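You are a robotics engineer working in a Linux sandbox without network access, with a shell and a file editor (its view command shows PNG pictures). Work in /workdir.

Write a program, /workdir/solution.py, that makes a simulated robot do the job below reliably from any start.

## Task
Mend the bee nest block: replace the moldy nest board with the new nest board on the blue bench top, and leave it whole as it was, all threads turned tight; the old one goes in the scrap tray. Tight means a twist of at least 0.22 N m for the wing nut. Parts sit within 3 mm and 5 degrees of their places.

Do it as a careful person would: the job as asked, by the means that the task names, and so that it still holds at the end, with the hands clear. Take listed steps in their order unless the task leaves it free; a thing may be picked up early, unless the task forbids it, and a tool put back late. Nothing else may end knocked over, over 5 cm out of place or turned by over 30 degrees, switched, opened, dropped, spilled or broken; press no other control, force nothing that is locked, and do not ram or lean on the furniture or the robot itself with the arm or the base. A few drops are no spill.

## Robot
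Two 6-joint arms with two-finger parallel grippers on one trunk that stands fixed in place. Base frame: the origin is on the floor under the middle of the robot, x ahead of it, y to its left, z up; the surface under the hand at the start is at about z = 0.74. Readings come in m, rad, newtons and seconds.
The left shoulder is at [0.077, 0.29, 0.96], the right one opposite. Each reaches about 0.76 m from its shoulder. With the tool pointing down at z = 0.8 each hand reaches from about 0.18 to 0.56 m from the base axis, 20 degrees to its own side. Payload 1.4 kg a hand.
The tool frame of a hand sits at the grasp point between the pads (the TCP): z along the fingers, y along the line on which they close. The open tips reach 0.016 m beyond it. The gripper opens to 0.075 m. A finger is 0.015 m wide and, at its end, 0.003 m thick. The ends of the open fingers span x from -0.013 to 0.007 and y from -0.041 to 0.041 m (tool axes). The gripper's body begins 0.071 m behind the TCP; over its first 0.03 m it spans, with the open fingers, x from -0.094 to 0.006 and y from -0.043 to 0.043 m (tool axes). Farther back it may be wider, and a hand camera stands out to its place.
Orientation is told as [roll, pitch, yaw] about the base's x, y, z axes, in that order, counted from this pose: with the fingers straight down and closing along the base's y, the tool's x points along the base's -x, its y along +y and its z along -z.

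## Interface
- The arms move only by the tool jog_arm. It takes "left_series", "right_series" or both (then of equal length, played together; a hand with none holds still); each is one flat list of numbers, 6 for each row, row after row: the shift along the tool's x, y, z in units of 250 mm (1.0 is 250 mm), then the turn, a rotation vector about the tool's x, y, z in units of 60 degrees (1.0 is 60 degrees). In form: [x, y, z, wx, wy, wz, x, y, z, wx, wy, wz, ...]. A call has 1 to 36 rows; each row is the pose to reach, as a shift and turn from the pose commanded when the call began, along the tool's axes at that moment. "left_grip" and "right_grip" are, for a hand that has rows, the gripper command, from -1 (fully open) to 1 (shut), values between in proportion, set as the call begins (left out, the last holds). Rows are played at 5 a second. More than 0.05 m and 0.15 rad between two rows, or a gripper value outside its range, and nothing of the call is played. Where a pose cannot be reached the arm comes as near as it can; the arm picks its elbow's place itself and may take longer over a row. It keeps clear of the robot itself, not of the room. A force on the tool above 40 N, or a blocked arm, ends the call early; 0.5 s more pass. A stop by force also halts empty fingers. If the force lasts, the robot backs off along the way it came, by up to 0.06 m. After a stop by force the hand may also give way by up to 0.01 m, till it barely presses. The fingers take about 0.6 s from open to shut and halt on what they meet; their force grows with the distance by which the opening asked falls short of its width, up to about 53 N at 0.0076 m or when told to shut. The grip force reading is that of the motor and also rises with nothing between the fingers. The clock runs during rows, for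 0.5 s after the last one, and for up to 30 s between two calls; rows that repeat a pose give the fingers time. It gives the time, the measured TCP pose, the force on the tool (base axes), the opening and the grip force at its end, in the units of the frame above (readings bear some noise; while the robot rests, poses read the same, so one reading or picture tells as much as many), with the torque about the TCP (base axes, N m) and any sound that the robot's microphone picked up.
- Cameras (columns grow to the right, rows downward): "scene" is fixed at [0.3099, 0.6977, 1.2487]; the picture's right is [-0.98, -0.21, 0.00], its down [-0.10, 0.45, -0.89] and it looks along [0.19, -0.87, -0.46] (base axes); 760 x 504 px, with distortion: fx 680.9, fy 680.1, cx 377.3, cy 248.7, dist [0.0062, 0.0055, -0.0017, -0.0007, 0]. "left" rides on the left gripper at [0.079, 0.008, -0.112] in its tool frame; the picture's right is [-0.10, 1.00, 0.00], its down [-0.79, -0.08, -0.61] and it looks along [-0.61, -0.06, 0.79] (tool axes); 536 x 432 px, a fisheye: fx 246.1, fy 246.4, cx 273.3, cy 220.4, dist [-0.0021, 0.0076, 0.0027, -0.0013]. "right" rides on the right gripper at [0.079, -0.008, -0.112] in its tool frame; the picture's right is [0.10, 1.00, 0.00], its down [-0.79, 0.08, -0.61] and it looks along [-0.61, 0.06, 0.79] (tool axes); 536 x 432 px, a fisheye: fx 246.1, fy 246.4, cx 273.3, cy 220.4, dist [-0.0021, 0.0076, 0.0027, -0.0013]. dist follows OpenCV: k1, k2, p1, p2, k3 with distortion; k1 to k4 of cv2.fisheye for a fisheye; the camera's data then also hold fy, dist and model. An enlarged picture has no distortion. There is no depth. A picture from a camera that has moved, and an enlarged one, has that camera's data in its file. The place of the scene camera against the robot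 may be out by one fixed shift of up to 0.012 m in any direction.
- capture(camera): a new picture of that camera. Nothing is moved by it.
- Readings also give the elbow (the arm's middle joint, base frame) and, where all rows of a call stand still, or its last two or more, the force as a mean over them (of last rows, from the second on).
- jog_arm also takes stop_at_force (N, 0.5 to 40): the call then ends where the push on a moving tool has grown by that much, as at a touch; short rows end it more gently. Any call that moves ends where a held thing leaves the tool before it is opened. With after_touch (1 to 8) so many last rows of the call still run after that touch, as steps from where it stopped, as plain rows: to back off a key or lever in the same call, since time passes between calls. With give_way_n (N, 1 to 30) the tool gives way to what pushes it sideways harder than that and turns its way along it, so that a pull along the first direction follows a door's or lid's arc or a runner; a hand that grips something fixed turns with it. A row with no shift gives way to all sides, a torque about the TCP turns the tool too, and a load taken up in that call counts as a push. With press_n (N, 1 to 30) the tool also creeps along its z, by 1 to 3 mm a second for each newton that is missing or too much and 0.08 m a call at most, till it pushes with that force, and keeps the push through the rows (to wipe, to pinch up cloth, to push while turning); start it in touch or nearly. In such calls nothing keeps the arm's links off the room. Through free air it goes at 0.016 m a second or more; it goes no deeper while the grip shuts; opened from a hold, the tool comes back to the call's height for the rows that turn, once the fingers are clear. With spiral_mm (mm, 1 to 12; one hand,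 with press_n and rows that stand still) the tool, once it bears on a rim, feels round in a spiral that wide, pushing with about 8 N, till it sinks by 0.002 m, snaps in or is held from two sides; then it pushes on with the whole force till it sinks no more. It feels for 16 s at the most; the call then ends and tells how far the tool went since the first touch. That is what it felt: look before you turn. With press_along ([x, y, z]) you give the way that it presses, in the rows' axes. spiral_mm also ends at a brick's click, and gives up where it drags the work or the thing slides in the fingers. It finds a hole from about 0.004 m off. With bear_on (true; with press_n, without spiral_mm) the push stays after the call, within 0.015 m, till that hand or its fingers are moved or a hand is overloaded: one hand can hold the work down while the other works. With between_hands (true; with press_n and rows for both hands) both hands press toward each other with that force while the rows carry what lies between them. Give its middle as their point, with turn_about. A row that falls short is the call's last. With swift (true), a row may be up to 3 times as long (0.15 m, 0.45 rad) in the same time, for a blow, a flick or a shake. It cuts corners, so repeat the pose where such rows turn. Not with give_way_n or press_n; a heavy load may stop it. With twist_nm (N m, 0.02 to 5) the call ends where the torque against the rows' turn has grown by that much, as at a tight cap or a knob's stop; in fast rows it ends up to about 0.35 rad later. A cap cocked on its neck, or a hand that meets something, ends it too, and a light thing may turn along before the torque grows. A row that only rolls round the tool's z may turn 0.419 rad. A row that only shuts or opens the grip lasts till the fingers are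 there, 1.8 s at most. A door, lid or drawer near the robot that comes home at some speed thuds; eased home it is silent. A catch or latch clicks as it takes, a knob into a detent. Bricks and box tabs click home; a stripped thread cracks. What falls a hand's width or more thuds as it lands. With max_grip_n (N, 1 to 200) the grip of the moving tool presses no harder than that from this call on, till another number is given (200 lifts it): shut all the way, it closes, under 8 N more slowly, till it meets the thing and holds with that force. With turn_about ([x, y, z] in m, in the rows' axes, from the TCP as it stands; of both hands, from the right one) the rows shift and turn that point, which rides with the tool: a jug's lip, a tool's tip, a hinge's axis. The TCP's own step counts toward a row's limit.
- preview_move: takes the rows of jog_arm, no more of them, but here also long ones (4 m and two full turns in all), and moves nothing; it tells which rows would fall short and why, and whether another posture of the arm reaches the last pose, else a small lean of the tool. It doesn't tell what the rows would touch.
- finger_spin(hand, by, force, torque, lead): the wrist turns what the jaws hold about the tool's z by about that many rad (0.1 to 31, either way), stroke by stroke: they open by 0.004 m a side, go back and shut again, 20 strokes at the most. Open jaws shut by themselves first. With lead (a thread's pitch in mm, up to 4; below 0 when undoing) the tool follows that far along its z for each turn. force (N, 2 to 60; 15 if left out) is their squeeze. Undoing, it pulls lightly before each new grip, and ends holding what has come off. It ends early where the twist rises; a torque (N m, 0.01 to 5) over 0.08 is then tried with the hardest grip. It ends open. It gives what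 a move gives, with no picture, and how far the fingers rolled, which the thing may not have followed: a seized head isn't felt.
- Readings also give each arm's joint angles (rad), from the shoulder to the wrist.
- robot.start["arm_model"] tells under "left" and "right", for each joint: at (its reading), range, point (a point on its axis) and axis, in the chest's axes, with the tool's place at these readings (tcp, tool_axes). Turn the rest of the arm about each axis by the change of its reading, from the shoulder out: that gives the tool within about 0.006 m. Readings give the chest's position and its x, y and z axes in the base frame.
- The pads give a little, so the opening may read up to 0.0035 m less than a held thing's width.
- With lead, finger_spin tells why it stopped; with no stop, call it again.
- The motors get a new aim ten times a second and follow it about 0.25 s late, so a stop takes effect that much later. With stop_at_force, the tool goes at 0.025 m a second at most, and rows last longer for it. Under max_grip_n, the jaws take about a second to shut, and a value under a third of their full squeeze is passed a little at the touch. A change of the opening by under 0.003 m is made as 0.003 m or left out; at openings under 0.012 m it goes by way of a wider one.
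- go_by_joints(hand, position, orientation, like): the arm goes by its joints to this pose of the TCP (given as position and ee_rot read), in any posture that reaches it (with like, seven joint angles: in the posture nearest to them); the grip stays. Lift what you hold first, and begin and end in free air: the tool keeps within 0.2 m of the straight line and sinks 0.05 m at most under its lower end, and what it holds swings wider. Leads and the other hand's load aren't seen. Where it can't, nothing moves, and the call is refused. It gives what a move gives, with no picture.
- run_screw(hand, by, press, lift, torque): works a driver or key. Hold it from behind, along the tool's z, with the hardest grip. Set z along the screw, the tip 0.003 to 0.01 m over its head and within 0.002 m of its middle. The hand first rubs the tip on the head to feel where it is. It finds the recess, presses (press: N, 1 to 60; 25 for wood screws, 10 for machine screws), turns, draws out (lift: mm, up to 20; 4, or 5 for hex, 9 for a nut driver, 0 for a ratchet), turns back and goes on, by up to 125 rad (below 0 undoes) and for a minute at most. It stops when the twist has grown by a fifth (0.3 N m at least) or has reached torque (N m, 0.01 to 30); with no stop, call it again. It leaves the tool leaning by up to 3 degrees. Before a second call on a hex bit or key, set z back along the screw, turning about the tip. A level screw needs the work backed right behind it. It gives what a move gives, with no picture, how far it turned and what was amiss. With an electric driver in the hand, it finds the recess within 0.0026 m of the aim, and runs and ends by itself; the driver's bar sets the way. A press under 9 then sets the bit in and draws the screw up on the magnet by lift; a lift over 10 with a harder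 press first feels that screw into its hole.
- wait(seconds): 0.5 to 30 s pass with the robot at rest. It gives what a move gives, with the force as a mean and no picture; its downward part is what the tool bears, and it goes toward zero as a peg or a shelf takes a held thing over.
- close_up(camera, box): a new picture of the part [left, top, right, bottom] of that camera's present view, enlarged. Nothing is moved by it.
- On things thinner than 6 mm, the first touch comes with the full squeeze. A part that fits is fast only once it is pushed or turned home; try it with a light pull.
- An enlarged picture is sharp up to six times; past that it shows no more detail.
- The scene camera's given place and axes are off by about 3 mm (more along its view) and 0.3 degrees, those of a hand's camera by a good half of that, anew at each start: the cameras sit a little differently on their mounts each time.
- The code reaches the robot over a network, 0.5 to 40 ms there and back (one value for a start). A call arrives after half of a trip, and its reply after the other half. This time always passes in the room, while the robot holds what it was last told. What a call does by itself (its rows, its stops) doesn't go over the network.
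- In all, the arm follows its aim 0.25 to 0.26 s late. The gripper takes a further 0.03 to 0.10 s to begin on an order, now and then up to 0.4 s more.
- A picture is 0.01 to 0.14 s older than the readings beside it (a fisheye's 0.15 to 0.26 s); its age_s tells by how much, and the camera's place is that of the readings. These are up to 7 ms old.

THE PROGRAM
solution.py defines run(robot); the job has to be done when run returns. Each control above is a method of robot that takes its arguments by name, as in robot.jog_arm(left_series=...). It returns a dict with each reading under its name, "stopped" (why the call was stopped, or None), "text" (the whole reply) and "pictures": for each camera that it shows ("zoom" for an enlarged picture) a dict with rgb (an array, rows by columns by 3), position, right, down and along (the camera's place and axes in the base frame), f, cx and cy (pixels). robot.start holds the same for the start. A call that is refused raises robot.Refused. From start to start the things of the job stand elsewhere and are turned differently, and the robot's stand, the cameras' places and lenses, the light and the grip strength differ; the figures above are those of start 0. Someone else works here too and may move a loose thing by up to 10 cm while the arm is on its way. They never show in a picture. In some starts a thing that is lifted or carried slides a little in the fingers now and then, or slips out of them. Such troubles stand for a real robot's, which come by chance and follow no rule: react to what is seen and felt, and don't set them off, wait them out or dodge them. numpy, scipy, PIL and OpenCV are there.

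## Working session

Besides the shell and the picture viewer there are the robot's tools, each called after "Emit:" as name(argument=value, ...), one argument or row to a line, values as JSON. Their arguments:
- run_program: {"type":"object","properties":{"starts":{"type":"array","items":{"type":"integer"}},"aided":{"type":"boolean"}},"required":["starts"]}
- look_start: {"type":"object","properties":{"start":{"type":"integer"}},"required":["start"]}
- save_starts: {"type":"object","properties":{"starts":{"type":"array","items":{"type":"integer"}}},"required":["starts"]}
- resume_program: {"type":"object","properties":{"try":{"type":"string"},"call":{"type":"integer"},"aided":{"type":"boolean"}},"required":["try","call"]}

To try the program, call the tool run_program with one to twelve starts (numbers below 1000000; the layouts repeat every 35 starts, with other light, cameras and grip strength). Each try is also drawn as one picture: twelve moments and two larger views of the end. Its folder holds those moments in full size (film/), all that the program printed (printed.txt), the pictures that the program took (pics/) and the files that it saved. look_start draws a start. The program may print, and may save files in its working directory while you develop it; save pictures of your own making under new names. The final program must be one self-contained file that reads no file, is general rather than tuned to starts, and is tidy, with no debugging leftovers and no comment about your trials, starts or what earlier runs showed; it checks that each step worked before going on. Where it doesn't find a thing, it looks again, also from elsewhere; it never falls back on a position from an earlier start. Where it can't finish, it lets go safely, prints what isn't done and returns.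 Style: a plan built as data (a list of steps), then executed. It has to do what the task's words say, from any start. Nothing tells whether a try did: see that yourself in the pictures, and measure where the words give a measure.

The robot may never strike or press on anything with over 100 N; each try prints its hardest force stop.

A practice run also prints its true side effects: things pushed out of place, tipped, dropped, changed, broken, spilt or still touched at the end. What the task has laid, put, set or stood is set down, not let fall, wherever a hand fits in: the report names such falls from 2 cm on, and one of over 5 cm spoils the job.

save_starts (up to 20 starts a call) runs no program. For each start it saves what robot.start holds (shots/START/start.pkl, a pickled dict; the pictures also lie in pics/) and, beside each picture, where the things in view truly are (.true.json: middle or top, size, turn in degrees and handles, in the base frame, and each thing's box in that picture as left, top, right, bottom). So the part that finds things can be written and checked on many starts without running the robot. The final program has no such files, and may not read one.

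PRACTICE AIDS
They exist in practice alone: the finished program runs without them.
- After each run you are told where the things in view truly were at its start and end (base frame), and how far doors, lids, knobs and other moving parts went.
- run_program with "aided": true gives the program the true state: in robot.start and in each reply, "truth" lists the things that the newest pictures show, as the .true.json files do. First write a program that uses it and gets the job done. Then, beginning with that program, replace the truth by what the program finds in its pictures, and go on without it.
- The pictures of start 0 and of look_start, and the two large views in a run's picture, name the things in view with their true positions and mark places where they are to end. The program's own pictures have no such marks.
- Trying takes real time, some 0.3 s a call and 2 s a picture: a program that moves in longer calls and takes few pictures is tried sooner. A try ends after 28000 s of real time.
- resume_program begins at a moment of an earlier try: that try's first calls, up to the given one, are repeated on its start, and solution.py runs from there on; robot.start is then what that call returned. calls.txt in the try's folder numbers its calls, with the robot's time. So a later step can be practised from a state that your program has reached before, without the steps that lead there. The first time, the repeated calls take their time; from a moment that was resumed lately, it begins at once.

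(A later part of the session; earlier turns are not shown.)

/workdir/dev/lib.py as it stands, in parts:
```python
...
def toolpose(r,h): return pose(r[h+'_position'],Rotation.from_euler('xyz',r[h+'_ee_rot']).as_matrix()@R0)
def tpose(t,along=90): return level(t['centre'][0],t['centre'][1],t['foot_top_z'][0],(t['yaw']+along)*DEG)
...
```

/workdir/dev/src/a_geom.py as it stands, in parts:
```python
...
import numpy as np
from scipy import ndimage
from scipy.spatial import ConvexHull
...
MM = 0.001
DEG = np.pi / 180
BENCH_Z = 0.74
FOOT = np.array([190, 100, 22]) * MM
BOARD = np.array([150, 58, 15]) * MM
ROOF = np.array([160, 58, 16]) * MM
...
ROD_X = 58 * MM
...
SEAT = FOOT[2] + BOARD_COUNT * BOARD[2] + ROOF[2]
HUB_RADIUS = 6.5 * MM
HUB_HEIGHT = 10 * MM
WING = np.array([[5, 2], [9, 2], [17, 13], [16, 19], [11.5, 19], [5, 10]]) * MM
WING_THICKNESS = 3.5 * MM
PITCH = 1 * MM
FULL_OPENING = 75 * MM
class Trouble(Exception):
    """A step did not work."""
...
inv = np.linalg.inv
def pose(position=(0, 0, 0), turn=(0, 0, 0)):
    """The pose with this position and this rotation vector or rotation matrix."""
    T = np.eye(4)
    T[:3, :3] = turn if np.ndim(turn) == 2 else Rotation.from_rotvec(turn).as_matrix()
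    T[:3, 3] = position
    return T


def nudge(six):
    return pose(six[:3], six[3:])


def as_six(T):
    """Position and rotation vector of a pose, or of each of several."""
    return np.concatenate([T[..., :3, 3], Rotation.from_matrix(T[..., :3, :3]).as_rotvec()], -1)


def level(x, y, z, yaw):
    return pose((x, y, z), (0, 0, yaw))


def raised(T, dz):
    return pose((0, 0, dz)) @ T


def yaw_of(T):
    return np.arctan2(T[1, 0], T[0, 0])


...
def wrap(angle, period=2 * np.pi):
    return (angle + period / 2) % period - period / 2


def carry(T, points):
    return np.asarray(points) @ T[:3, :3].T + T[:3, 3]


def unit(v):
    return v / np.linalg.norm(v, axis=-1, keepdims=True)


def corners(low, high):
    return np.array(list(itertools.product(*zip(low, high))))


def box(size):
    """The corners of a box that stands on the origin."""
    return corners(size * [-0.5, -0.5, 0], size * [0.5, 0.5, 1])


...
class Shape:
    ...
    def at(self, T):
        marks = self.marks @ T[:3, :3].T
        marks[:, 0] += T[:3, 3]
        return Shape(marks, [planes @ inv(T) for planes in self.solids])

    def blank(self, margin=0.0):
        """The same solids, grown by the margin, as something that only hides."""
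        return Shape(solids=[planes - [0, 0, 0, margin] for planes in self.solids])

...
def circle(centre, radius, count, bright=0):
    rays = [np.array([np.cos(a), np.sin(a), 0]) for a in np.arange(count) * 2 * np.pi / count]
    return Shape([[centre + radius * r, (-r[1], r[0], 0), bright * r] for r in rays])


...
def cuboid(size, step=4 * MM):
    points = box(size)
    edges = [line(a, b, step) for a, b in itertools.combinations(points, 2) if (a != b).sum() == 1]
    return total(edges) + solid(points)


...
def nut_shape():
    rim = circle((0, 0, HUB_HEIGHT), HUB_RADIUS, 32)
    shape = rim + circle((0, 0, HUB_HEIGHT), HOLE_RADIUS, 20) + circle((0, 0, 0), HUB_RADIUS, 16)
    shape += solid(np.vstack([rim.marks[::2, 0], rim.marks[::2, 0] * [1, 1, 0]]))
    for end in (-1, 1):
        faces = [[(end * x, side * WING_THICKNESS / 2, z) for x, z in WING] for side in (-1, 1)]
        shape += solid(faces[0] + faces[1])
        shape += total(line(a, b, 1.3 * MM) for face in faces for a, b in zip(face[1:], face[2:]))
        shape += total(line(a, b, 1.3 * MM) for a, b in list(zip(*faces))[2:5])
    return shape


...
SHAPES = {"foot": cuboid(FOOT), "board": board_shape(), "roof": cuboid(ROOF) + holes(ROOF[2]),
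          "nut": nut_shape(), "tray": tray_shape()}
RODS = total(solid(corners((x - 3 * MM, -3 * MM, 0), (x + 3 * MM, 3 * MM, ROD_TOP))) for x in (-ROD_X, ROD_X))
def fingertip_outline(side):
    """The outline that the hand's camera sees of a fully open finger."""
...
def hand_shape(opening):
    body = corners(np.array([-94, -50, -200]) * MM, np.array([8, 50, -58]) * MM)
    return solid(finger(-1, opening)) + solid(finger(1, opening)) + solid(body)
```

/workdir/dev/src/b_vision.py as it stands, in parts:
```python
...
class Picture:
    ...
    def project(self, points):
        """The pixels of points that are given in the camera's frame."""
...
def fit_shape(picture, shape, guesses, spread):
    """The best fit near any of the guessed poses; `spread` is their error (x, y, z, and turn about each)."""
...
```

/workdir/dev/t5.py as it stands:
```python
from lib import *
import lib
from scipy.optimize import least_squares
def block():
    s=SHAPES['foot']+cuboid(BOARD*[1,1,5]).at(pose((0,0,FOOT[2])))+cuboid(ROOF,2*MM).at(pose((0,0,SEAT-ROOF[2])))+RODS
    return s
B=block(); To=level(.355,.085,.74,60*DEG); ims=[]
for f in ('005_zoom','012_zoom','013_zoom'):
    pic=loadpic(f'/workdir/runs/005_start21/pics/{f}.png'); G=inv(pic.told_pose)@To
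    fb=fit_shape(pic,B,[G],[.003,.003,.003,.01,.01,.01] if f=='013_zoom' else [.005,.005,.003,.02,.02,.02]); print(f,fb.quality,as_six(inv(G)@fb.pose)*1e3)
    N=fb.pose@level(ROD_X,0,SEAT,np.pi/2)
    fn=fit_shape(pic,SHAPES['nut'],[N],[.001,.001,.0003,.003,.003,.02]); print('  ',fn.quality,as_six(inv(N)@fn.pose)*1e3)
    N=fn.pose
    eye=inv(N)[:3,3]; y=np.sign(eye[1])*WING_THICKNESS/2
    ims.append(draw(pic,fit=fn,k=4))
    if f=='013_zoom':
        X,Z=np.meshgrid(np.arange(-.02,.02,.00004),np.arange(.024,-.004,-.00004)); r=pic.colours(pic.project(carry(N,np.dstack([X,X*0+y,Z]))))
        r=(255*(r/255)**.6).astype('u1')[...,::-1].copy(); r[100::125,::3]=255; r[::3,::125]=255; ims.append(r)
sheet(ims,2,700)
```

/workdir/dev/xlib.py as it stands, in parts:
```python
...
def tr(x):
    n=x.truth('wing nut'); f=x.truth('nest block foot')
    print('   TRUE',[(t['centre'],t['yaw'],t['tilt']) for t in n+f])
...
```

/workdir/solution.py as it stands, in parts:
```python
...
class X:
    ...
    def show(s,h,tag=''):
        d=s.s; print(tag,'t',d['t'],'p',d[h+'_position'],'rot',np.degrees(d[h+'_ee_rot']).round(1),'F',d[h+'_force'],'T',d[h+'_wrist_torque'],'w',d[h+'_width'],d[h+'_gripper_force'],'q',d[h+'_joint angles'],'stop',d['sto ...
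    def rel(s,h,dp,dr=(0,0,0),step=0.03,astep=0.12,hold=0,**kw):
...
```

View /workdir/dev/v.png

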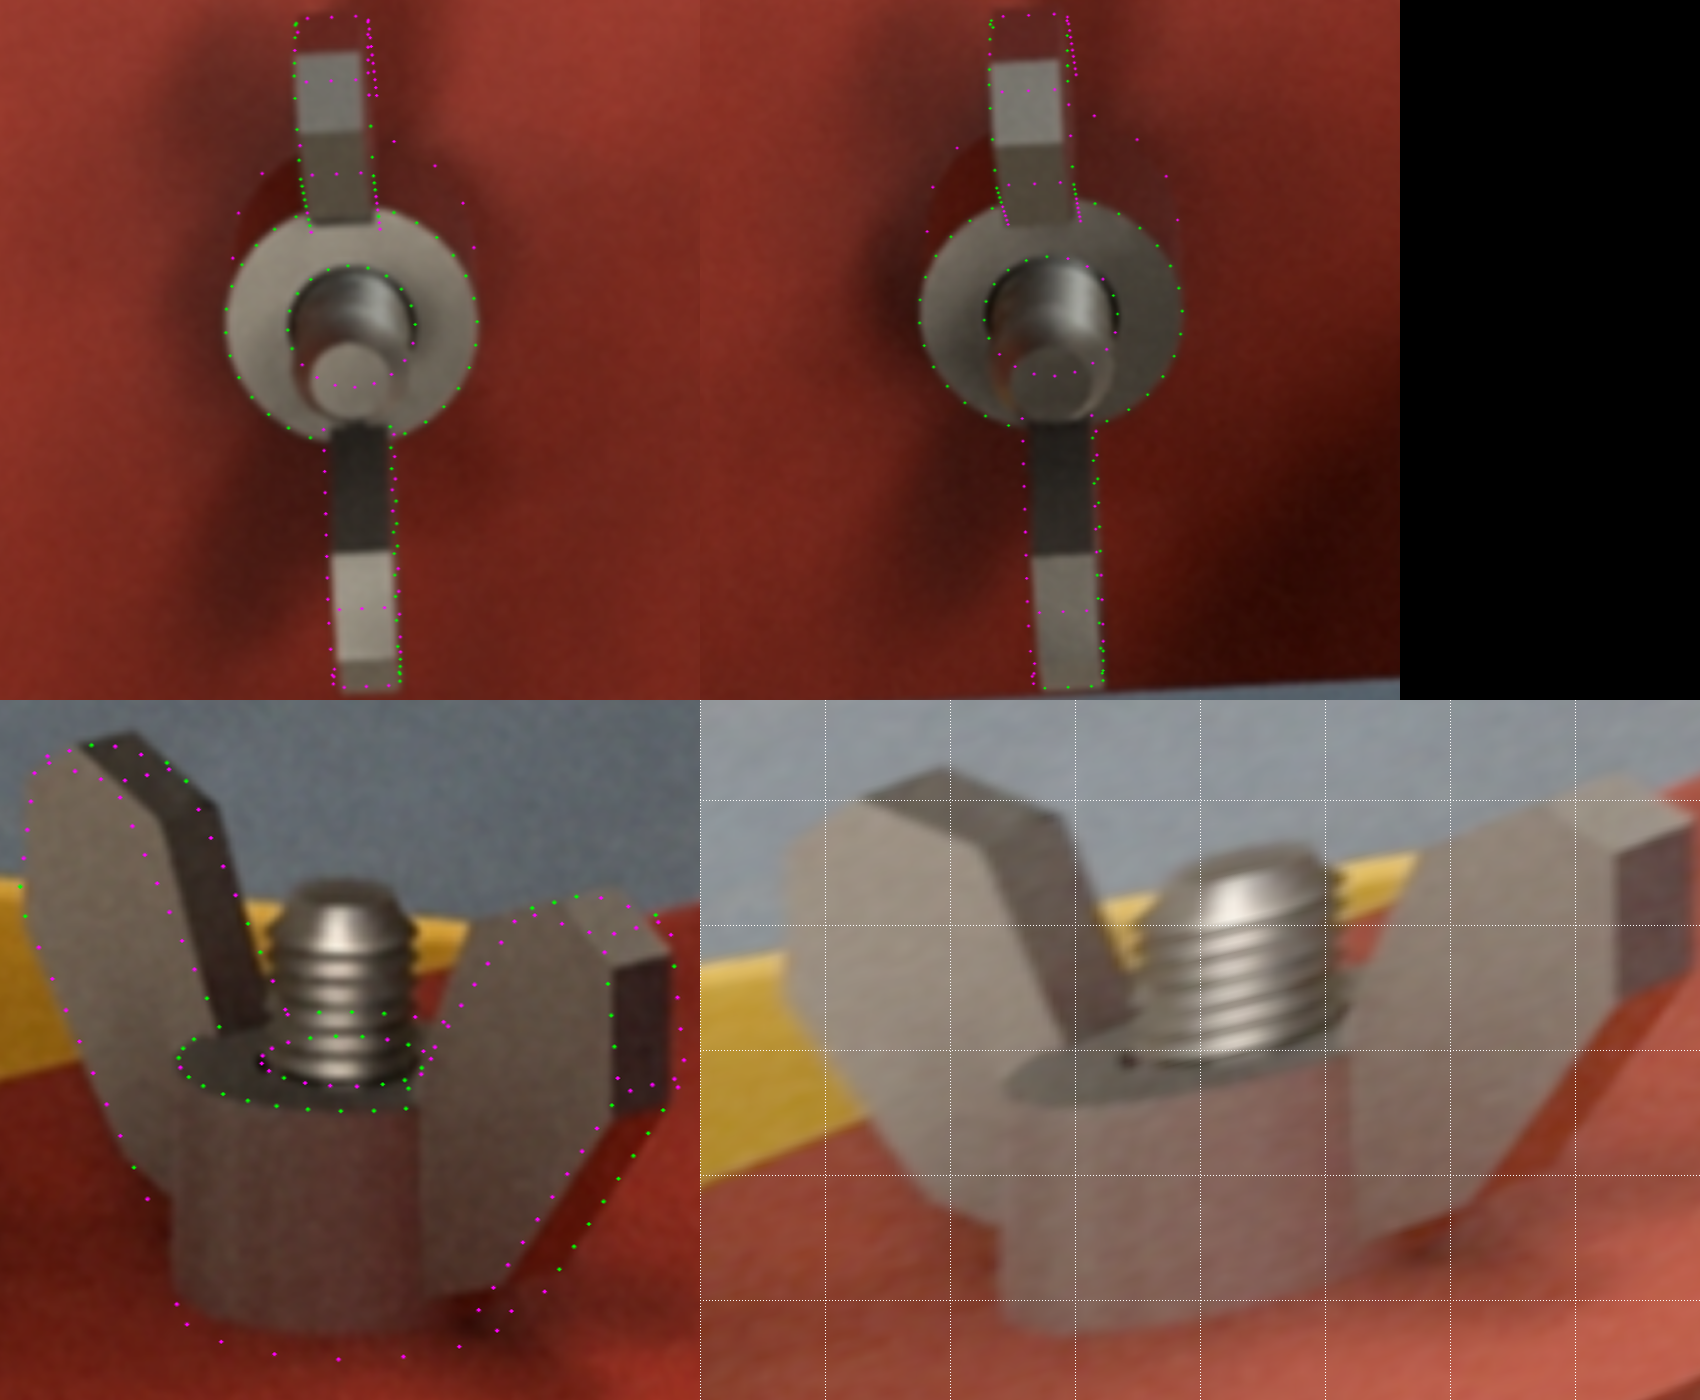

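```bash
cd /workdir/dev; python3 - <<'E'
s=open('src/a_geom.py').read()
s=s.replace("HUB_HEIGHT = 10 * MM","HUB_HEIGHT = 9 * MM").replace("[[5, 2], [9, 2], [17, 13], [16, 19], [11.5, 19], [5, 10]]","[[5, 1], [10.8, 3], [16.8, 11], [16.8, 17], [13.7, 19], [8.8, 17.1], [5.2, 9]]").replace("WING_THICKNESS = 3.5","WING_THICKNESS = 3.1")
s=s.replace("list(zip(*faces))[2:5])","list(zip(*faces))[2:])").replace(" + circle((0, 0, 0), HUB_RADIUS, 16)"," + circle((0, 0, 0), HUB_RADIUS, 10)")
open('src/a_geom.py','w').write(s)
E
python3 t5.py; cat > t6.py <<'E'
from lib import *
def block():
    s=SHAPES['foot']+cuboid(BOARD*[1,1,5]).at(pose((0,0,FOOT[2])))+cuboid(ROOF).at(pose((0,0,SEAT-ROOF[2])))+RODS
    return s
B=block(); ims=[];lab=[];E=[]
for n in (1,8,9,34):
    log=pickle.load(open(f'/workdir/runs/010_start{n}/log.pkl','rb')); last=None; tr={}
    for i,(tag,r) in enumerate(log[:-7]):
        if 'left_position' in r: last=r
        for t in r.get('truth',[]):
            if t['name']=='nest block foot': tr['foot']=t
        if 'zoom' not in r.get('pictures',{}) or (5<i<36): continue
        pic=Picture(r['pictures']['zoom']); To=tpose(tr['foot']); H=toolpose(last,'left'); hs=hand_shape(.075).blank(1*MM)
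        f=fit_shape(pic,B+hs.at(inv(To)@H),[inv(pic.told_pose)@To],[.008,.008,.006,.04,.04,.04])
        for x in(-ROD_X,ROD_X):
            N=f.pose@level(x,0,SEAT,np.pi/2); o=[]
            G=[N@level(0,0,.003,a*DEG) for a in range(-80,100,20)]
            fs=[fit_shape(pic,SHAPES['nut']+(RODS.at(inv(g)@f.pose)+hs.at(inv(g)@inv(pic.told_pose)@H)).blank(),[g],[.0003,.0003,.002,.002,.002,.12]) for g in G]
            fs=[g for g in fs if g]
            if not fs: continue
            g=max(fs,key=lambda g:g.quality); e=as_six(inv(N)@g.pose); oth=max([h.quality for h in fs if abs(as_six(inv(N)@h.pose)[5])>.3]+[0])
            print(n,i,x,'%.2f %.2f'%(g.quality,oth),len(g.hits),e*1e3,'dist %.3f'%np.linalg.norm(N[:3,3]))
E
python3 t6.py
```

```text
005_zoom 0.8601921263659766 [ -3.8   -0.64  -0.37 -15.62   4.89 -46.6 ]
   0.6165122985251906 [ 0.27 -0.03  0.54  0.07  4.13 -1.36]
012_zoom 0.8838188924080681 [ -4.25   0.16  -0.44 -17.93   5.77 -45.86]
   0.6269921261479346 [0.24 0.01 0.58 0.22 5.09 0.18]
013_zoom 0.830314956939254 [ 1.07 -3.88 -3.18 -1.46 -2.55  1.94]
   0.6948058547479943 [ 0.11 -0.09  0.1   1.4   5.18 15.89]
1 1 -0.058 0.65 0.26 143 [ 0.26  0.15  2.21 -0.3   0.25  0.37] dist 0.195
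1 1 0.058 0.63 0.29 140 [-0.03  0.16  0.26 -0.88  0.29 -0.94] dist 0.237
1 4 -0.058 0.63 0.26 145 [ 0.28  0.13  3.04 -0.55  0.25  1.82] dist 0.193
1 4 0.058 0.62 0.31 143 [ 0.07  0.23  0.26 -0.89  0.19  0.84] dist 0.232
1 37 -0.058 0.63 0.26 141 [ 0.36  0.59  2.2  -1.45  0.61  1.06] dist 0.168
1 37 0.058 0.61 0.30 137 [-0.05  0.08  0.01 -0.56  0.3  -0.92] dist 0.228
1 39 -0.058 0.60 0.33 144 [ 0.48 -0.05  1.66 -0.57  0.92  3.03] dist 0.200
1 39 0.058 0.65 0.31 139 [ 0.1   0.16  0.45 -0.69  0.35  0.11] dist 0.236
1 41 -0.058 0.61 0.36 67 [ 0.11 -0.02 -0.3   0.38  0.37 -6.8 ] dist 0.227
1 41 0.058 0.64 0.35 66 [ 0.22 -0.13  0.2   0.17  0.34 14.74] dist 0.223
1 43 -0.058 0.17 0.17 141 [  -0.08    0.19    7.77   -0.06    0.04 1051.46] dist 0.227
1 43 0.058 0.13 0.11 144 [ 0.12 -1.13  5.67  0.33  0.11 -4.21] dist 0.203
1 45 -0.058 0.49 0.32 139 [ 0.09 -0.31  0.21  0.69  0.11  5.91] dist 0.234
1 45 0.058 0.62 0.26 145 [ 0.22 -0.27  1.86  0.52  0.12 -3.96] dist 0.189
1 47 -0.058 0.53 0.27 140 [ 0.33 -0.1   0.42  0.18  0.15  4.19] dist 0.230
1 47 0.058 0.60 0.24 143 [ 0.22  0.46  2.68 -1.44  0.03 -2.55] dist 0.171
1 49 -0.058 0.55 0.31 45 [ 0.05 -0.23 -0.1   0.07  0.17  2.52] dist 0.226
1 49 0.058 0.62 0.31 61 [ 0.23 -0.28 -0.05 -0.19  0.34 12.13] dist 0.223
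8 1 -0.058 0.74 0.27 144 [ 0.24  0.18  2.53 -0.38  0.35  1.76] dist 0.196
8 1 0.058 0.72 0.33 141 [ 0.04  0.37  0.46 -0.81 -0.08 -0.63] dist 0.239
8 4 -0.058 0.74 0.29 145 [ 0.3   0.13  2.86  0.14  0.39 -0.19] dist 0.197
8 4 0.058 0.77 0.32 37 [  0.27  -0.01   2.29  -0.18   0.15 117.76] dist 0.236
8 37 -0.058 0.73 0.30 143 [ 0.31  0.54  1.87 -1.31  0.56 -1.66] dist 0.171
8 37 0.058 0.70 0.44 74 [-0.15  0.04 -0.21 -0.1  -0.53 15.83] dist 0.233
8 39 -0.058 0.67 0.31 145 [ 0.55 -0.04  1.58 -0.37  0.84  3.19] dist 0.201
8 39 0.058 0.77 0.32 67 [ 0.02  0.07  0.38 -0.34  0.03 -1.88] dist 0.239
8 41 -0.058 0.69 0.36 78 [ 0.2  -0.07  0.01  0.26  0.55 -1.58] dist 0.222
8 41 0.058 0.73 0.31 78 [ 0.27 -0.1   0.09 -0.35  0.53  4.34] dist 0.221
8 43 -0.058 0.62 0.30 103 [ 0.14 -0.15  0.74  0.04  0.34 10.41] dist 0.227
8 43 0.058 0.77 0.27 150 [ 0.69  0.09  1.65 -0.73  1.28  0.13] dist 0.198
8 45 -0.058 0.56 0.25 75 [  0.31  -0.11   0.43   0.13   0.3  -15.65] dist 0.228
8 45 0.058 0.70 0.28 143 [ 0.33 -0.15  2.45  0.82  0.53 -1.02] dist 0.187
8 47 -0.058 0.59 0.25 71 [  0.24  -0.09  -0.02   0.11   0.16 -13.48] dist 0.225
8 47 0.058 0.72 0.27 145 [ 0.19 -0.82  1.33  1.44  0.05 -1.63] dist 0.169
8 49 -0.058 0.65 0.30 131 [ 0.31 -0.22  0.42  0.55  0.97  0.68] dist 0.221
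8 49 0.058 0.78 0.28 38 [ 0.23 -0.13  0.12 -0.02  0.31  8.96] dist 0.223
9 1 -0.058 0.68 0.27 142 [ 0.48  0.25  1.85 -0.79  0.57  1.07] dist 0.208
9 1 0.058 0.71 0.40 139 [ 0.11  0.24  0.47 -0.61  0.54 -1.96] dist 0.252
9 4 -0.058 0.69 0.29 146 [ 0.27  0.07  2.89 -0.35  0.54  0.41] dist 0.202
9 4 0.058 0.72 0.31 142 [-0.02  0.35  0.35 -1.01  0.24 -0.64] dist 0.238
9 37 -0.058 0.68 0.26 141 [ 0.32  0.43  1.5  -1.45  0.42  0.73] dist 0.178
9 37 0.058 0.67 0.33 137 [  0.07   0.14   0.04  -0.46   0.51 -10.68] dist 0.239
9 39 -0.058 0.65 0.24 145 [ 0.51 -0.03  1.22 -1.02  0.97  3.26] dist 0.209
9 39 0.058 0.71 0.33 66 [ 0.01  0.06  0.19 -0.36  0.03  1.23] dist 0.246
9 41 -0.058 0.68 0.31 53 [ 0.16 -0.06  0.   -0.08  0.21  1.06] dist 0.234
9 41 0.058 0.75 0.32 33 [ 0.19 -0.1   0.03  0.08  0.23  7.91] dist 0.230
9 43 -0.058 0.68 0.34 112 [ 0.28 -0.16  0.32  0.25  0.59  1.29] dist 0.237
9 43 0.058 0.70 0.25 150 [ 0.69  0.02  1.41  0.23  1.45 -2.86] dist 0.205
9 45 -0.058 0.78 0.31 38 [  0.19  -0.05   0.31   0.14   0.19 -18.92] dist 0.233
9 45 0.058 0.68 0.28 143 [ 0.3  -0.24  2.32  0.58  0.1  -1.21] dist 0.189
9 47 -0.058 0.57 0.33 138 [  0.39   0.52   4.61   0.44  -0.12 -11.5 ] dist 0.226
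9 47 0.058 0.25 0.13 142 [  0.5    0.45   8.33  -0.24   0.28 117.33] dist 0.166
9 49 -0.058 0.67 0.40 126 [ 0.18 -0.07  0.05  0.4   0.85  7.5 ] dist 0.233
9 49 0.058 0.70 0.29 66 [ 0.24 -0.15  0.01 -0.19  0.19  9.23] dist 0.231
34 1 -0.058 0.72 0.27 142 [ 0.28  0.31  2.07 -0.63  0.43  0.93] dist 0.190
34 1 0.058 0.73 0.34 141 [ 0.03  0.38  0.38 -0.69 -0.06 -0.39] dist 0.236
34 4 -0.058 0.75 0.29 144 [ 0.3   0.16  2.35 -0.09  0.3  -0.4 ] dist 0.192
34 4 0.058 0.74 0.33 140 [ 0.07  0.42  0.51 -0.76 -0.08 -1.67] dist 0.234
34 37 -0.058 0.70 0.30 143 [ 0.19  0.51  1.43 -1.34  0.31 -0.69] dist 0.166
34 37 0.058 0.76 0.34 70 [-0.16  0.05 -0.12 -0.04 -0.53  8.91] dist 0.231
34 39 -0.058 0.71 0.32 145 [ 0.47 -0.02  1.22 -0.36  0.61  1.41] dist 0.198
34 39 0.058 0.77 0.31 138 [ 0.17  0.08  0.19 -0.47  0.24 -5.94] dist 0.238
34 41 -0.058 0.71 0.40 65 [ 0.15  0.02 -0.16  0.12  0.27  2.56] dist 0.221
34 41 0.058 0.75 0.32 69 [ 0.2  -0.02  0.01 -0.28  0.48  0.61] dist 0.219
34 43 -0.058 0.77 0.31 70 [-0.   -0.05  0.24  0.06  0.12 -3.22] dist 0.227
34 43 0.058 0.76 0.30 148 [ 0.54  0.09  1.28 -0.92  1.11  1.81] dist 0.198
34 45 -0.058 0.75 0.32 72 [ 0.03 -0.1   0.36  0.    0.22 -0.76] dist 0.227
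34 45 0.058 0.75 0.31 148 [ 0.5   0.1   1.18 -0.95  1.07  0.77] dist 0.198
34 47 -0.058 0.75 0.34 79 [ 0.15 -0.06  0.13  0.12  0.3   6.05] dist 0.225
34 47 0.058 0.65 0.26 137 [ 0.36  0.06  0.57  0.74  0.8  -1.64] dist 0.189
34 49 -0.058 0.74 0.26 148 [ 0.5  -0.1   1.04 -0.72  1.43  1.46] dist 0.203
34 49 0.058 0.76 0.31 137 [ 0.25  0.05  0.17 -0.48  0.53 -5.8 ] dist 0.237
```

```bash
cd /workdir/dev; sed -i 's/^from scipy import ndimage$/from scipy import linalg, ndimage/' src/a_geom.py; cat > src/d_arm.py <<'E'

# ---------------------------------------------------------------- what is known, and how well

class Belief:
    """A Kalman filter over the errors of both arms and the places of the things."""

    def __init__(self):
        self.mean = np.zeros(0)
        self.covariance = np.zeros((0, 0))

    def add(self, mean, sigma):
        self.mean = np.append(self.mean, mean)
        self.covariance = linalg.block_diag(self.covariance, np.diag(np.square(sigma)))
        return np.arange(len(self.mean) - len(mean), len(self.mean))

    def twin(self, index):
        """A copy of these entries that later news about the arms still corrects."""
        order = np.append(np.arange(len(self.mean)), index)
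        self.mean, self.covariance = self.mean[order], self.covariance[np.ix_(order, order)]
        return np.arange(len(order) - len(index), len(order))

    def loosen(self, index, sigma):
        self.covariance[index, index] += np.square(sigma)

    def reset(self, index, mean, sigma):
        self.mean[index] = mean
        self.covariance[index] = self.covariance[:, index] = 0
        self.loosen(index, sigma)

    def update(self, index, residual, noise, jitter, gate):
        """Draw residual(entries) toward zero, unless that would be too great a surprise."""
        mean = self.mean
        for _ in range(3):
            x = mean[index]
            miss = residual(x)
            slope = np.transpose([residual(x + 1e-6 * axis) - miss for axis in np.eye(len(x))]) / 1e-6
            spread = slope @ (self.covariance[np.ix_(index, index)] + np.diag(jitter ** 2)) @ slope.T + noise
            news = slope @ (x - self.mean[index]) - miss
            gain = self.covariance[:, index] @ slope.T @ inv(spread)
            mean = self.mean + gain @ news
        self.surprise = news @ inv(spread) @ news
        if self.surprise > gate:
            return False
        self.mean = mean
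        self.covariance = self.covariance - gain @ spread @ gain.T
        return True


# ---------------------------------------------------------------- moving an arm

FRICTION = np.array([5, 14, 8.5, 6, 7, 6]) * 1e-3
SAG = np.array([0, 0, -4, 0, 0, 0]) * 1e-3
PLAY = np.array([2.7, 1.5, 1.3, 1.2, 1.7, 1.1]) * 1e-3
STIFFNESS = np.array([80, 80, 80, 10, 10, 10])
FAST, STEADY, SLOW, CREEP = 36 * MM, 20 * MM, 8 * MM, 3 * MM


def eased(rows):
    """Shares of a path, one for each row, that start and end gently."""
    count = int(np.ceil(rows)) + 2
    k = np.arange(1, count + 1)
    pace = np.minimum(np.minimum(k, k[::-1]), 3)
    return np.cumsum(pace) / pace.sum()


class Arm:
    """An arm, moved by true poses: its joints' offsets, play and friction are learnt and allowed for."""

    def __init__(self, robot, side, belief):
        self.robot, self.side, self.belief = robot, side, belief
        self.chain = Chain(robot.start, side)
        self.offsets = belief.add(np.zeros(6), np.full(6, 0.03))
        self.play = belief.add(PLAY, 0.3 * PLAY)
        self.mount = belief.add(np.zeros(6), [2 * MM] * 3 + [0.003] * 3)
        self.friction, self.sag = FRICTION.copy(), SAG.copy()
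        self.way, self.lag = np.zeros(6), np.zeros(6)
        self.motors = self.chain.at
        self.read(robot.start)
        self.command = self.motors
        self.whole_view = Picture(robot.start["pictures"][side])
        self.told_mount = inv(self.told_pose) @ self.whole_view.told_pose
        self.stopped = None

    def read(self, reply):
        turn = Rotation.from_euler("xyz", reply[self.side + "_ee_rot"]).as_matrix() @ TOOL_DOWN
        self.told_pose = pose(reply[self.side + "_position"], turn)
        motors = self.chain.inverse(self.told_pose)
        self.pass_through(np.delete(reply[self.side + "_joint angles"], 2) if np.isnan(motors).any() else motors)
        self.opening = reply[self.side + "_width"]
        self.force = np.array(reply[self.side + "_force"])
        self.torque = np.array(reply[self.side + "_wrist_torque"])

    def pass_through(self, motors):
        """Each link trails its motor within the gear's play."""
        self.lag = np.clip(self.lag + (motors - self.motors) / PLAY, -1, 1)
        self.belief.loosen(self.offsets, 0.0012 * np.sqrt(np.abs(motors - self.motors)))
        self.motors = motors

    @property
    def errors(self):
        return np.concatenate([self.offsets, self.play, self.mount])

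    def joints(self, errors=None):
        errors = self.belief.mean[self.errors] if errors is None else errors
        return self.motors + errors[:6] - errors[6:12] * self.lag

    def tool(self):
        return self.chain.forward(self.joints())

    def camera(self, errors=None):
        errors = self.belief.mean[self.errors] if errors is None else errors
        return self.chain.forward(self.joints(errors)) @ self.told_mount @ nudge(errors[12:18])

    def slack(self, poses):
        return self.chain.slack(self.chain.inverse(poses) - self.belief.mean[self.offsets])

    def photo(self, points=None, margin=12):
        """The camera's whole view, or a close-up of these points."""
        if points is None:
            return Picture(self.robot.capture(camera=self.side)["pictures"][self.side])
        size = np.array(self.whole_view.rgb.shape[1::-1])
        pixels = self.whole_view.project(carry(inv(self.camera()), points)).clip(0, size)
        low, high = pixels.min(0) - margin, pixels.max(0) + margin
        span = np.clip((high - low).max(), 110, 330)
        corner = np.clip((low + high - span) / 2, 0, size - span)
        reply = self.robot.close_up(camera=self.side, box=[int(v) for v in (*corner, *(corner + span))])
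        return Picture(reply["pictures"]["zoom"])

    def anchor(self):
        """Make the pose that is read the commanded one, which also lets go of any push."""
        turn = Rotation.from_matrix(self.told_pose[:3, :3] @ TOOL_DOWN).as_euler("xyz")
        self.command = self.motors
        self.read(self.robot.go_by_joints(hand=self.side, position=self.told_pose[:3, 3].tolist(),
                                          orientation=turn.tolist(), like=np.insert(self.motors, 2, 0).tolist()))

    def send(self, commands, **options):
        """Play joint commands as rows of jog_arm; tells whether all of them were played."""
        for first in range(0, len(commands), 36):
            batch = np.clip(commands[first:first + 36], *(self.chain.range + [[0.003], [-0.003]]))
            rows = as_six(inv(self.chain.forward(self.command)) @ self.chain.forward(batch))
            for before, row in zip(rows[:, 3:], rows[1:, 3:]):
                if before @ row < -4:
                    row -= 2 * np.pi * unit(row)
            strides = np.linalg.norm(np.diff(rows, axis=0, prepend=0).reshape(-1, 2, 3), axis=2)
            series = (rows / np.repeat([0.25, 60 * DEG], 3)).ravel().tolist()
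            swift = {"swift": True} if (strides > [0.049, 0.147]).any() else {}
            reply = self.robot.jog_arm(**{self.side + "_series": series}, **swift, **options)
            self.command, self.stopped = batch[-1], reply["stopped"]
            self.reply = reply
            if self.stopped or "out of reach" in reply["text"]:
                self.stopped = self.stopped or "out of reach"
                self.read(reply)
                self.anchor()
                return False
        return True

    def ways(self, path):
        """The direction in which each joint runs at each posture of a path."""
        ways, farthest, since = np.tile(self.way, (len(path), 1)), self.joints(), np.zeros(6, int)
        for k, posture in enumerate(path):
            for j, gone in enumerate(posture - farthest):
                onward = gone * ways[k, j] > 0
                if not onward and abs(gone) > 6e-4:
                    ways[since[j]:, j] = np.sign(gone)
                if onward or abs(gone) > 6e-4:
                    farthest[j], since[j] = posture[j], k + 1
        return ways

    def follow(self, path, rest=0, push=None, free=True, **options):
        """Run through true postures; `push` is a force and torque (base axes) to press with meanwhile."""
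        if np.isnan(path).any():
            raise Trouble(f"the {self.side} arm cannot reach there")
        path = np.vstack([path] + [path[-1]] * rest)
        ways, before = self.ways(path), self.motors
        motors = path - self.belief.mean[self.offsets] + ways * self.belief.mean[self.play]
        commands = motors + self.sag + ways * self.friction
        if push is not None:
            commands += np.einsum("nij,i->nj", self.chain.jacobian(path), push) / STIFFNESS
        self.way = ways[-1]
        if not self.send(commands, **options):
            return False
        if free:
            for posture in motors[:-1 - rest]:
                self.pass_through(posture)
        self.read(self.reply)
        if free:
            ran = np.abs(self.motors - before) > 0.002
            short = np.clip(motors[-1] - self.motors, -0.008, 0.008) * ran
            self.sag += 0.55 * short
            self.friction = np.clip(self.friction + 0.25 * short * self.way, 0.4 * FRICTION, 2 * FRICTION)
        return True

    def line(self, goal, pace=SLOW, **options):
        """Move the tool straight to a pose."""
        start = self.tool()
        six = as_six(inv(start) @ goal)
        rows = max(np.linalg.norm(six[:3]), np.linalg.norm(six[3:]) / 6) / pace
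        return self.follow(self.chain.inverse([start @ nudge(six * share) for share in eased(rows)]), **options)

    def swing(self, goal, pace=FAST, **options):
        """Move to a pose by the joints' shortest way."""
        start, end = self.joints(), self.chain.inverse(goal)
        if np.isnan(end).any():
            raise Trouble(f"the {self.side} arm cannot reach there")
        trail = self.chain.forward(np.linspace(start, end, 11))
        strides = np.linalg.norm(as_six(inv(trail[:-1]) @ trail[1:]).reshape(-1, 2, 3), axis=2).max(0)
        return self.follow(start + np.outer(eased(10 * max(strides / [1, 6]) / pace), end - start), **options)

    def error(self, goal):
        """How far the tool is from a pose; a turn counts as it shows 0.1 m away."""
        return np.linalg.norm(as_six(inv(goal) @ self.tool()) * np.repeat([1, 0.1], 3))

    def settle(self, goal, tolerance=0.8 * MM, **options):
        for _ in range(3):
            if self.error(goal) < tolerance:
                break
            self.line(goal, **options)

    def grip(self, opening):
        """Ask for an opening, with no push left in the joints but what friction holds."""
        self.command, wanted = self.command, self.motors + self.sag
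        self.send(np.array([wanted] * 2), **{self.side + "_grip": 1 - 2 * opening / FULL_OPENING})
        self.read(self.reply)

E
cat > mk.py <<'E'
#!/usr/bin/env python3
# mk.py [extra files...] -> solution.py
import glob,sys
s=''.join(open(f).read() for f in sorted(glob.glob('/workdir/dev/src/*.py')))
for f in sys.argv[1:]: s+='\n'+open(f).read()
compile(s,'solution.py','exec'); open('/workdir/solution.py','w').write(s); print(len(s.splitlines()),'lines')
E
cat > x1.py <<'E'
np.set_printoptions(precision=1,suppress=True,linewidth=200)
PINCH=np.array([0,0,0.012])
def hand_at(T,height,lean,tip=None):
    return T@pose((0,0,height),(0,-lean,0))@pose(turn=TOOL_DOWN)@pose(-PINCH)
def run(robot):
    import pickle
    B=Belief(); A=Arm(robot,'left',B); R=Arm(robot,'right',B)
    foot=[t for t in robot.start['truth'] if t['name']=='nest block foot'][0]
    blk=B.add([*foot['centre'][:2],60*DEG],[.02,.02,.1]); bp=lambda x=None:(lambda x:level(x[0],x[1],BENCH_Z,x[2]))(B.mean[blk] if x is None else x)
    S=SHAPES['foot']+cuboid(BOARD*[1,1,5]).at(pose((0,0,FOOT[2])))+cuboid(ROOF).at(pose((0,0,SEAT-ROOF[2])))+RODS
    def truth(tag):
        T=A.reply.get('truth',[]); n=[t for t in T if t['name']=='wing nut']; f=[t for t in T if t['name']=='nest block foot']
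        print('    TRUE',tag,[(t['centre'],t['yaw'],t['tilt']) for t in f+sorted(n,key=lambda t:-t['centre'][1])[:1]])
    def look(spread,pts=None):
        pic=A.photo(carry(bp(),box(np.array([.19,.1,.13])) if pts is None else pts))
        f=fit_shape(pic,S+hand_shape(A.opening).blank(MM).at(inv(bp())@A.tool()),[inv(A.camera())@bp()],spread)
        B.loosen(blk,[spread[0]/2,spread[1]/2,spread[5]/2]); old=B.mean[blk].copy()
        ok=B.update(np.r_[A.errors,blk],lambda x:as_six(inv(f.pose)@inv(A.camera(x))@bp(x[18:])),2*f.covariance+np.diag([.0003]*3+[.001]*3)**2,np.r_[np.full(6,.0013),np.zeros(15)],40)
        print('  look q %.2f n %d s %.0f'%(f.quality,len(f.hits),B.surprise),'moved',(B.mean[blk]-old)*1e3,'at',B.mean[blk]*[1e3,1e3,1/DEG])
        return pic,f
    R.anchor(); R.swing(hand_at(level(.2,-.42,1.0,-30*DEG),0,0))
    t=robot.wait(seconds=.5)['t']; A.anchor(); print('anchor',robot.wait(seconds=.5)['t']-t-.5)
    A.swing(hand_at(level(.3,.15,1.0,0),0,10*DEG),rest=2)
    pic=A.photo(carry(A.tool(),corners([-.03,-.06,-.04],[.008,.06,.016])),4)
    f=fit_shape(pic,fingertip_outline(1)+fingertip_outline(-1),[inv(A.told_mount)],[.002,.002,.002,.003,.003,.003])
    B.update(A.mount,lambda x:as_six(inv(f.pose)@inv(A.told_mount@nudge(x))),f.covariance+np.diag([.0003]*3+[.003]*3)**2,np.zeros(6),40); print('mount',f.quality,B.mean[A.mount]*1e3)
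    look([.01,.01,.008,.04,.04,.04])
    G=hand_at(bp(),SEAT+.06,8*DEG); A.swing(G,rest=2); look([.004,.004,.003,.02,.02,.02]); print('offs',B.mean[A.offsets]*1e3)
    rng=np.random.default_rng(0)
    for k in range(10):
        g=G@nudge(rng.normal(size=6)*np.repeat([.002,.006],3)*(4 if k%3==0 else 1)); A.line(g,rest=1); e1=as_six(inv(g)@A.tool())*1e3; A.settle(g,rest=1)
        print('move',e1,'%.1f'%(A.error(g)*1e3),'fr',A.friction*1e3,'sag',A.sag*1e3)
    # stiffness
    A.grip(0); G=hand_at(bp(),SEAT+.004,0); A.line(raised(G,.015),rest=1); A.line(raised(G,-.002),CREEP,free=False,rest=2)
    for F in (0,5,10,15,0):
        A.follow(A.chain.inverse([raised(G,-.002)]*2),rest=2,push=np.r_[0,0,-F,0,0,0],free=False)
        print('press',F,as_six(inv(G)@A.tool())*1e3,'F',A.force,'e',(A.command-A.motors)*1e3,'tau',(A.chain.jacobian(A.motors).T@np.r_[A.force,A.torque])*1e3)
    A.line(raised(G,.05),rest=2); A.grip(.06); look([.003,.003,.002,.01,.01,.02])
    # nut
    rod=pose((ROD_X,0,SEAT)); lean=10*DEG
    def nutgrip(head,rise):
        p=(bp()@rod)[:3,3]; return hand_at(level(p[0],p[1],p[2]+rise,head),.0075,lean)
    mid=A.chain.bearing(bp()@rod); a0=mid-90*DEG
    def sweep(h0,h1,r0,r1,pace,**o):
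        u=eased(abs(h1-h0)/pace); return A.follow(A.chain.inverse([nutgrip(h0+(h1-h0)*s,r0+(r1-r0)*s) for s in u]),**o)
    def seenut(head,rise):
        pic,f=look([.002,.002,.001,.005,.005,.02],carry(rod,corners([-.07,-.03,0],[.03,.03,.02])))
        N=f.pose@rod@level(0,0,rise,head-yaw_of(bp())); occ=(RODS.at(f.pose)+hand_shape(A.opening).at(inv(A.camera())@A.tool())).blank(.0005)
        g=fit_shape(pic,SHAPES['nut']+occ.at(inv(N)),[N],[.0003,.0003,.0015,.002,.002,.15]); e=as_six(inv(N)@g.pose)
        print('  nut q %.2f rise %.2f dyaw %.0f'%(g.quality,(rise+e[2])*1e3,e[5]/DEG)); return head+e[5],rise+e[2]
    w=a0-20*DEG+(yaw_of(bp())+np.pi/2-a0+20*DEG)%np.pi; rise=0
    A.swing(raised(nutgrip(w,0),.035),rest=2); seenut(w,0); A.line(nutgrip(w,0),rest=2)
    for k in range(16):
        seenut(w,rise); A.settle(nutgrip(w,rise)); A.grip(.009 if k else 0); wd=A.opening
        r1=rise+PITCH*(a0+np.pi-w)/2/np.pi
        ok=sweep(w,a0+np.pi,rise,r1+(.005 if k>8 else 0),.2,rest=1,free=False,twist_nm=.2 if k else .6); rise=r1
        up=(A.tool()[2,3]-nutgrip(0,rise)[2,3]); print(k,'w %.4f'%wd,'up %.1f'%(up*1e3),'err',as_six(inv(nutgrip(a0+np.pi,rise))@A.tool())*1e3,'F',A.force,'T',A.torque[2],A.stopped); truth('')
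        if k>8 and up>.0035: break
        A.grip(.06); w=a0; sweep(yaw_of(A.tool())%(2*np.pi)-np.pi if not ok else a0+np.pi,a0,rise,rise,.3,rest=2)
    w=a0+np.pi; A.grip(0); A.line(nutgrip(w,.022),CREEP,rest=2,free=False); truth('lifted'); print('lift',A.error(nutgrip(w,.022)))
    sweep(w,w+0.001,.022,.022,.2,rest=2)
    pic,f=look([.002,.002,.001,.005,.005,.02],carry(rod,corners([-.07,-.03,0],[.03,.03,.04])))
    H=inv(A.camera())@A.tool(); N=H@inv(hand_at(np.eye(4),.0075,lean))
    g=fit_shape(pic,SHAPES['nut']+hand_shape(A.opening).at(inv(N)@H),[N],[.002,.0005,.002,.03,.03,.15]); print('held q',g.quality,as_six(inv(N)@g.pose)*1e3,np.sqrt(np.diag(g.covariance))*1e3, 'vs rod',as_six(inv(f.pose@rod)@g.pose)*1e3)
    A.line(nutgrip(w,.002),CREEP,rest=2,free=False); print('down',(A.tool()[2,3]-nutgrip(0,0)[2,3])*1e3,A.force); truth('down'); rise=.006
    for k in range(16):
        if k: w_,r_=seenut(w,rise); A.settle(nutgrip(w,rise)); A.grip(.009)
        r1=rise-PITCH/2
        ok=sweep(w,a0,rise-(.003 if k<2 else 0),r1-(.003 if k<2 else 0),.2 if rise>.0012 else .06,rest=1,free=False,twist_nm=.1); rise=r1
        print(k,'w %.4f'%A.opening,'z %.1f'%((A.tool()[2,3]-nutgrip(0,0)[2,3])*1e3),'T',A.torque[2],A.reply['left_wrist_torque'],A.stopped); truth('')
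        if not ok: print(A.reply['text'][:300]); break
        A.grip(.06); sweep(a0,w,rise,rise,.3,rest=2)
    h=mid+wrap(yaw_of(A.tool())+np.pi-mid); A.grip(.06); A.line(nutgrip(h,0),rest=2); h,_=seenut(h,0)
    if h<a0+10*DEG: sweep(h,h+np.pi,0,0,.3,rest=2); h+=np.pi; seenut(h,0)
    A.settle(nutgrip(h,0)); A.grip(0); h0=h
    for k in range(22):
        A.follow(A.chain.inverse([nutgrip(h0-(k+s)*2*DEG,-.001) for s in(.5,1)]),rest=1,free=False,push=np.r_[0,0,-10,0,0,0])
        h=mid+wrap(yaw_of(A.tool())+np.pi-mid); print('tight',k,'%.1f'%((h0-h)/DEG),'T',A.torque[2],'F',A.force,'w',A.opening,'e',(A.command-A.motors)*1e3,A.stopped,[l for l in A.reply['text'].split('\n') if 'sound' in l or 'hear' in l]); truth('')
    A.grip(.06); A.line(raised(A.tool(),.04),rest=2); look([.004,.004,.002,.01,.01,.05])
E
python3 mk.py x1.py
```

```text
734 lines
```

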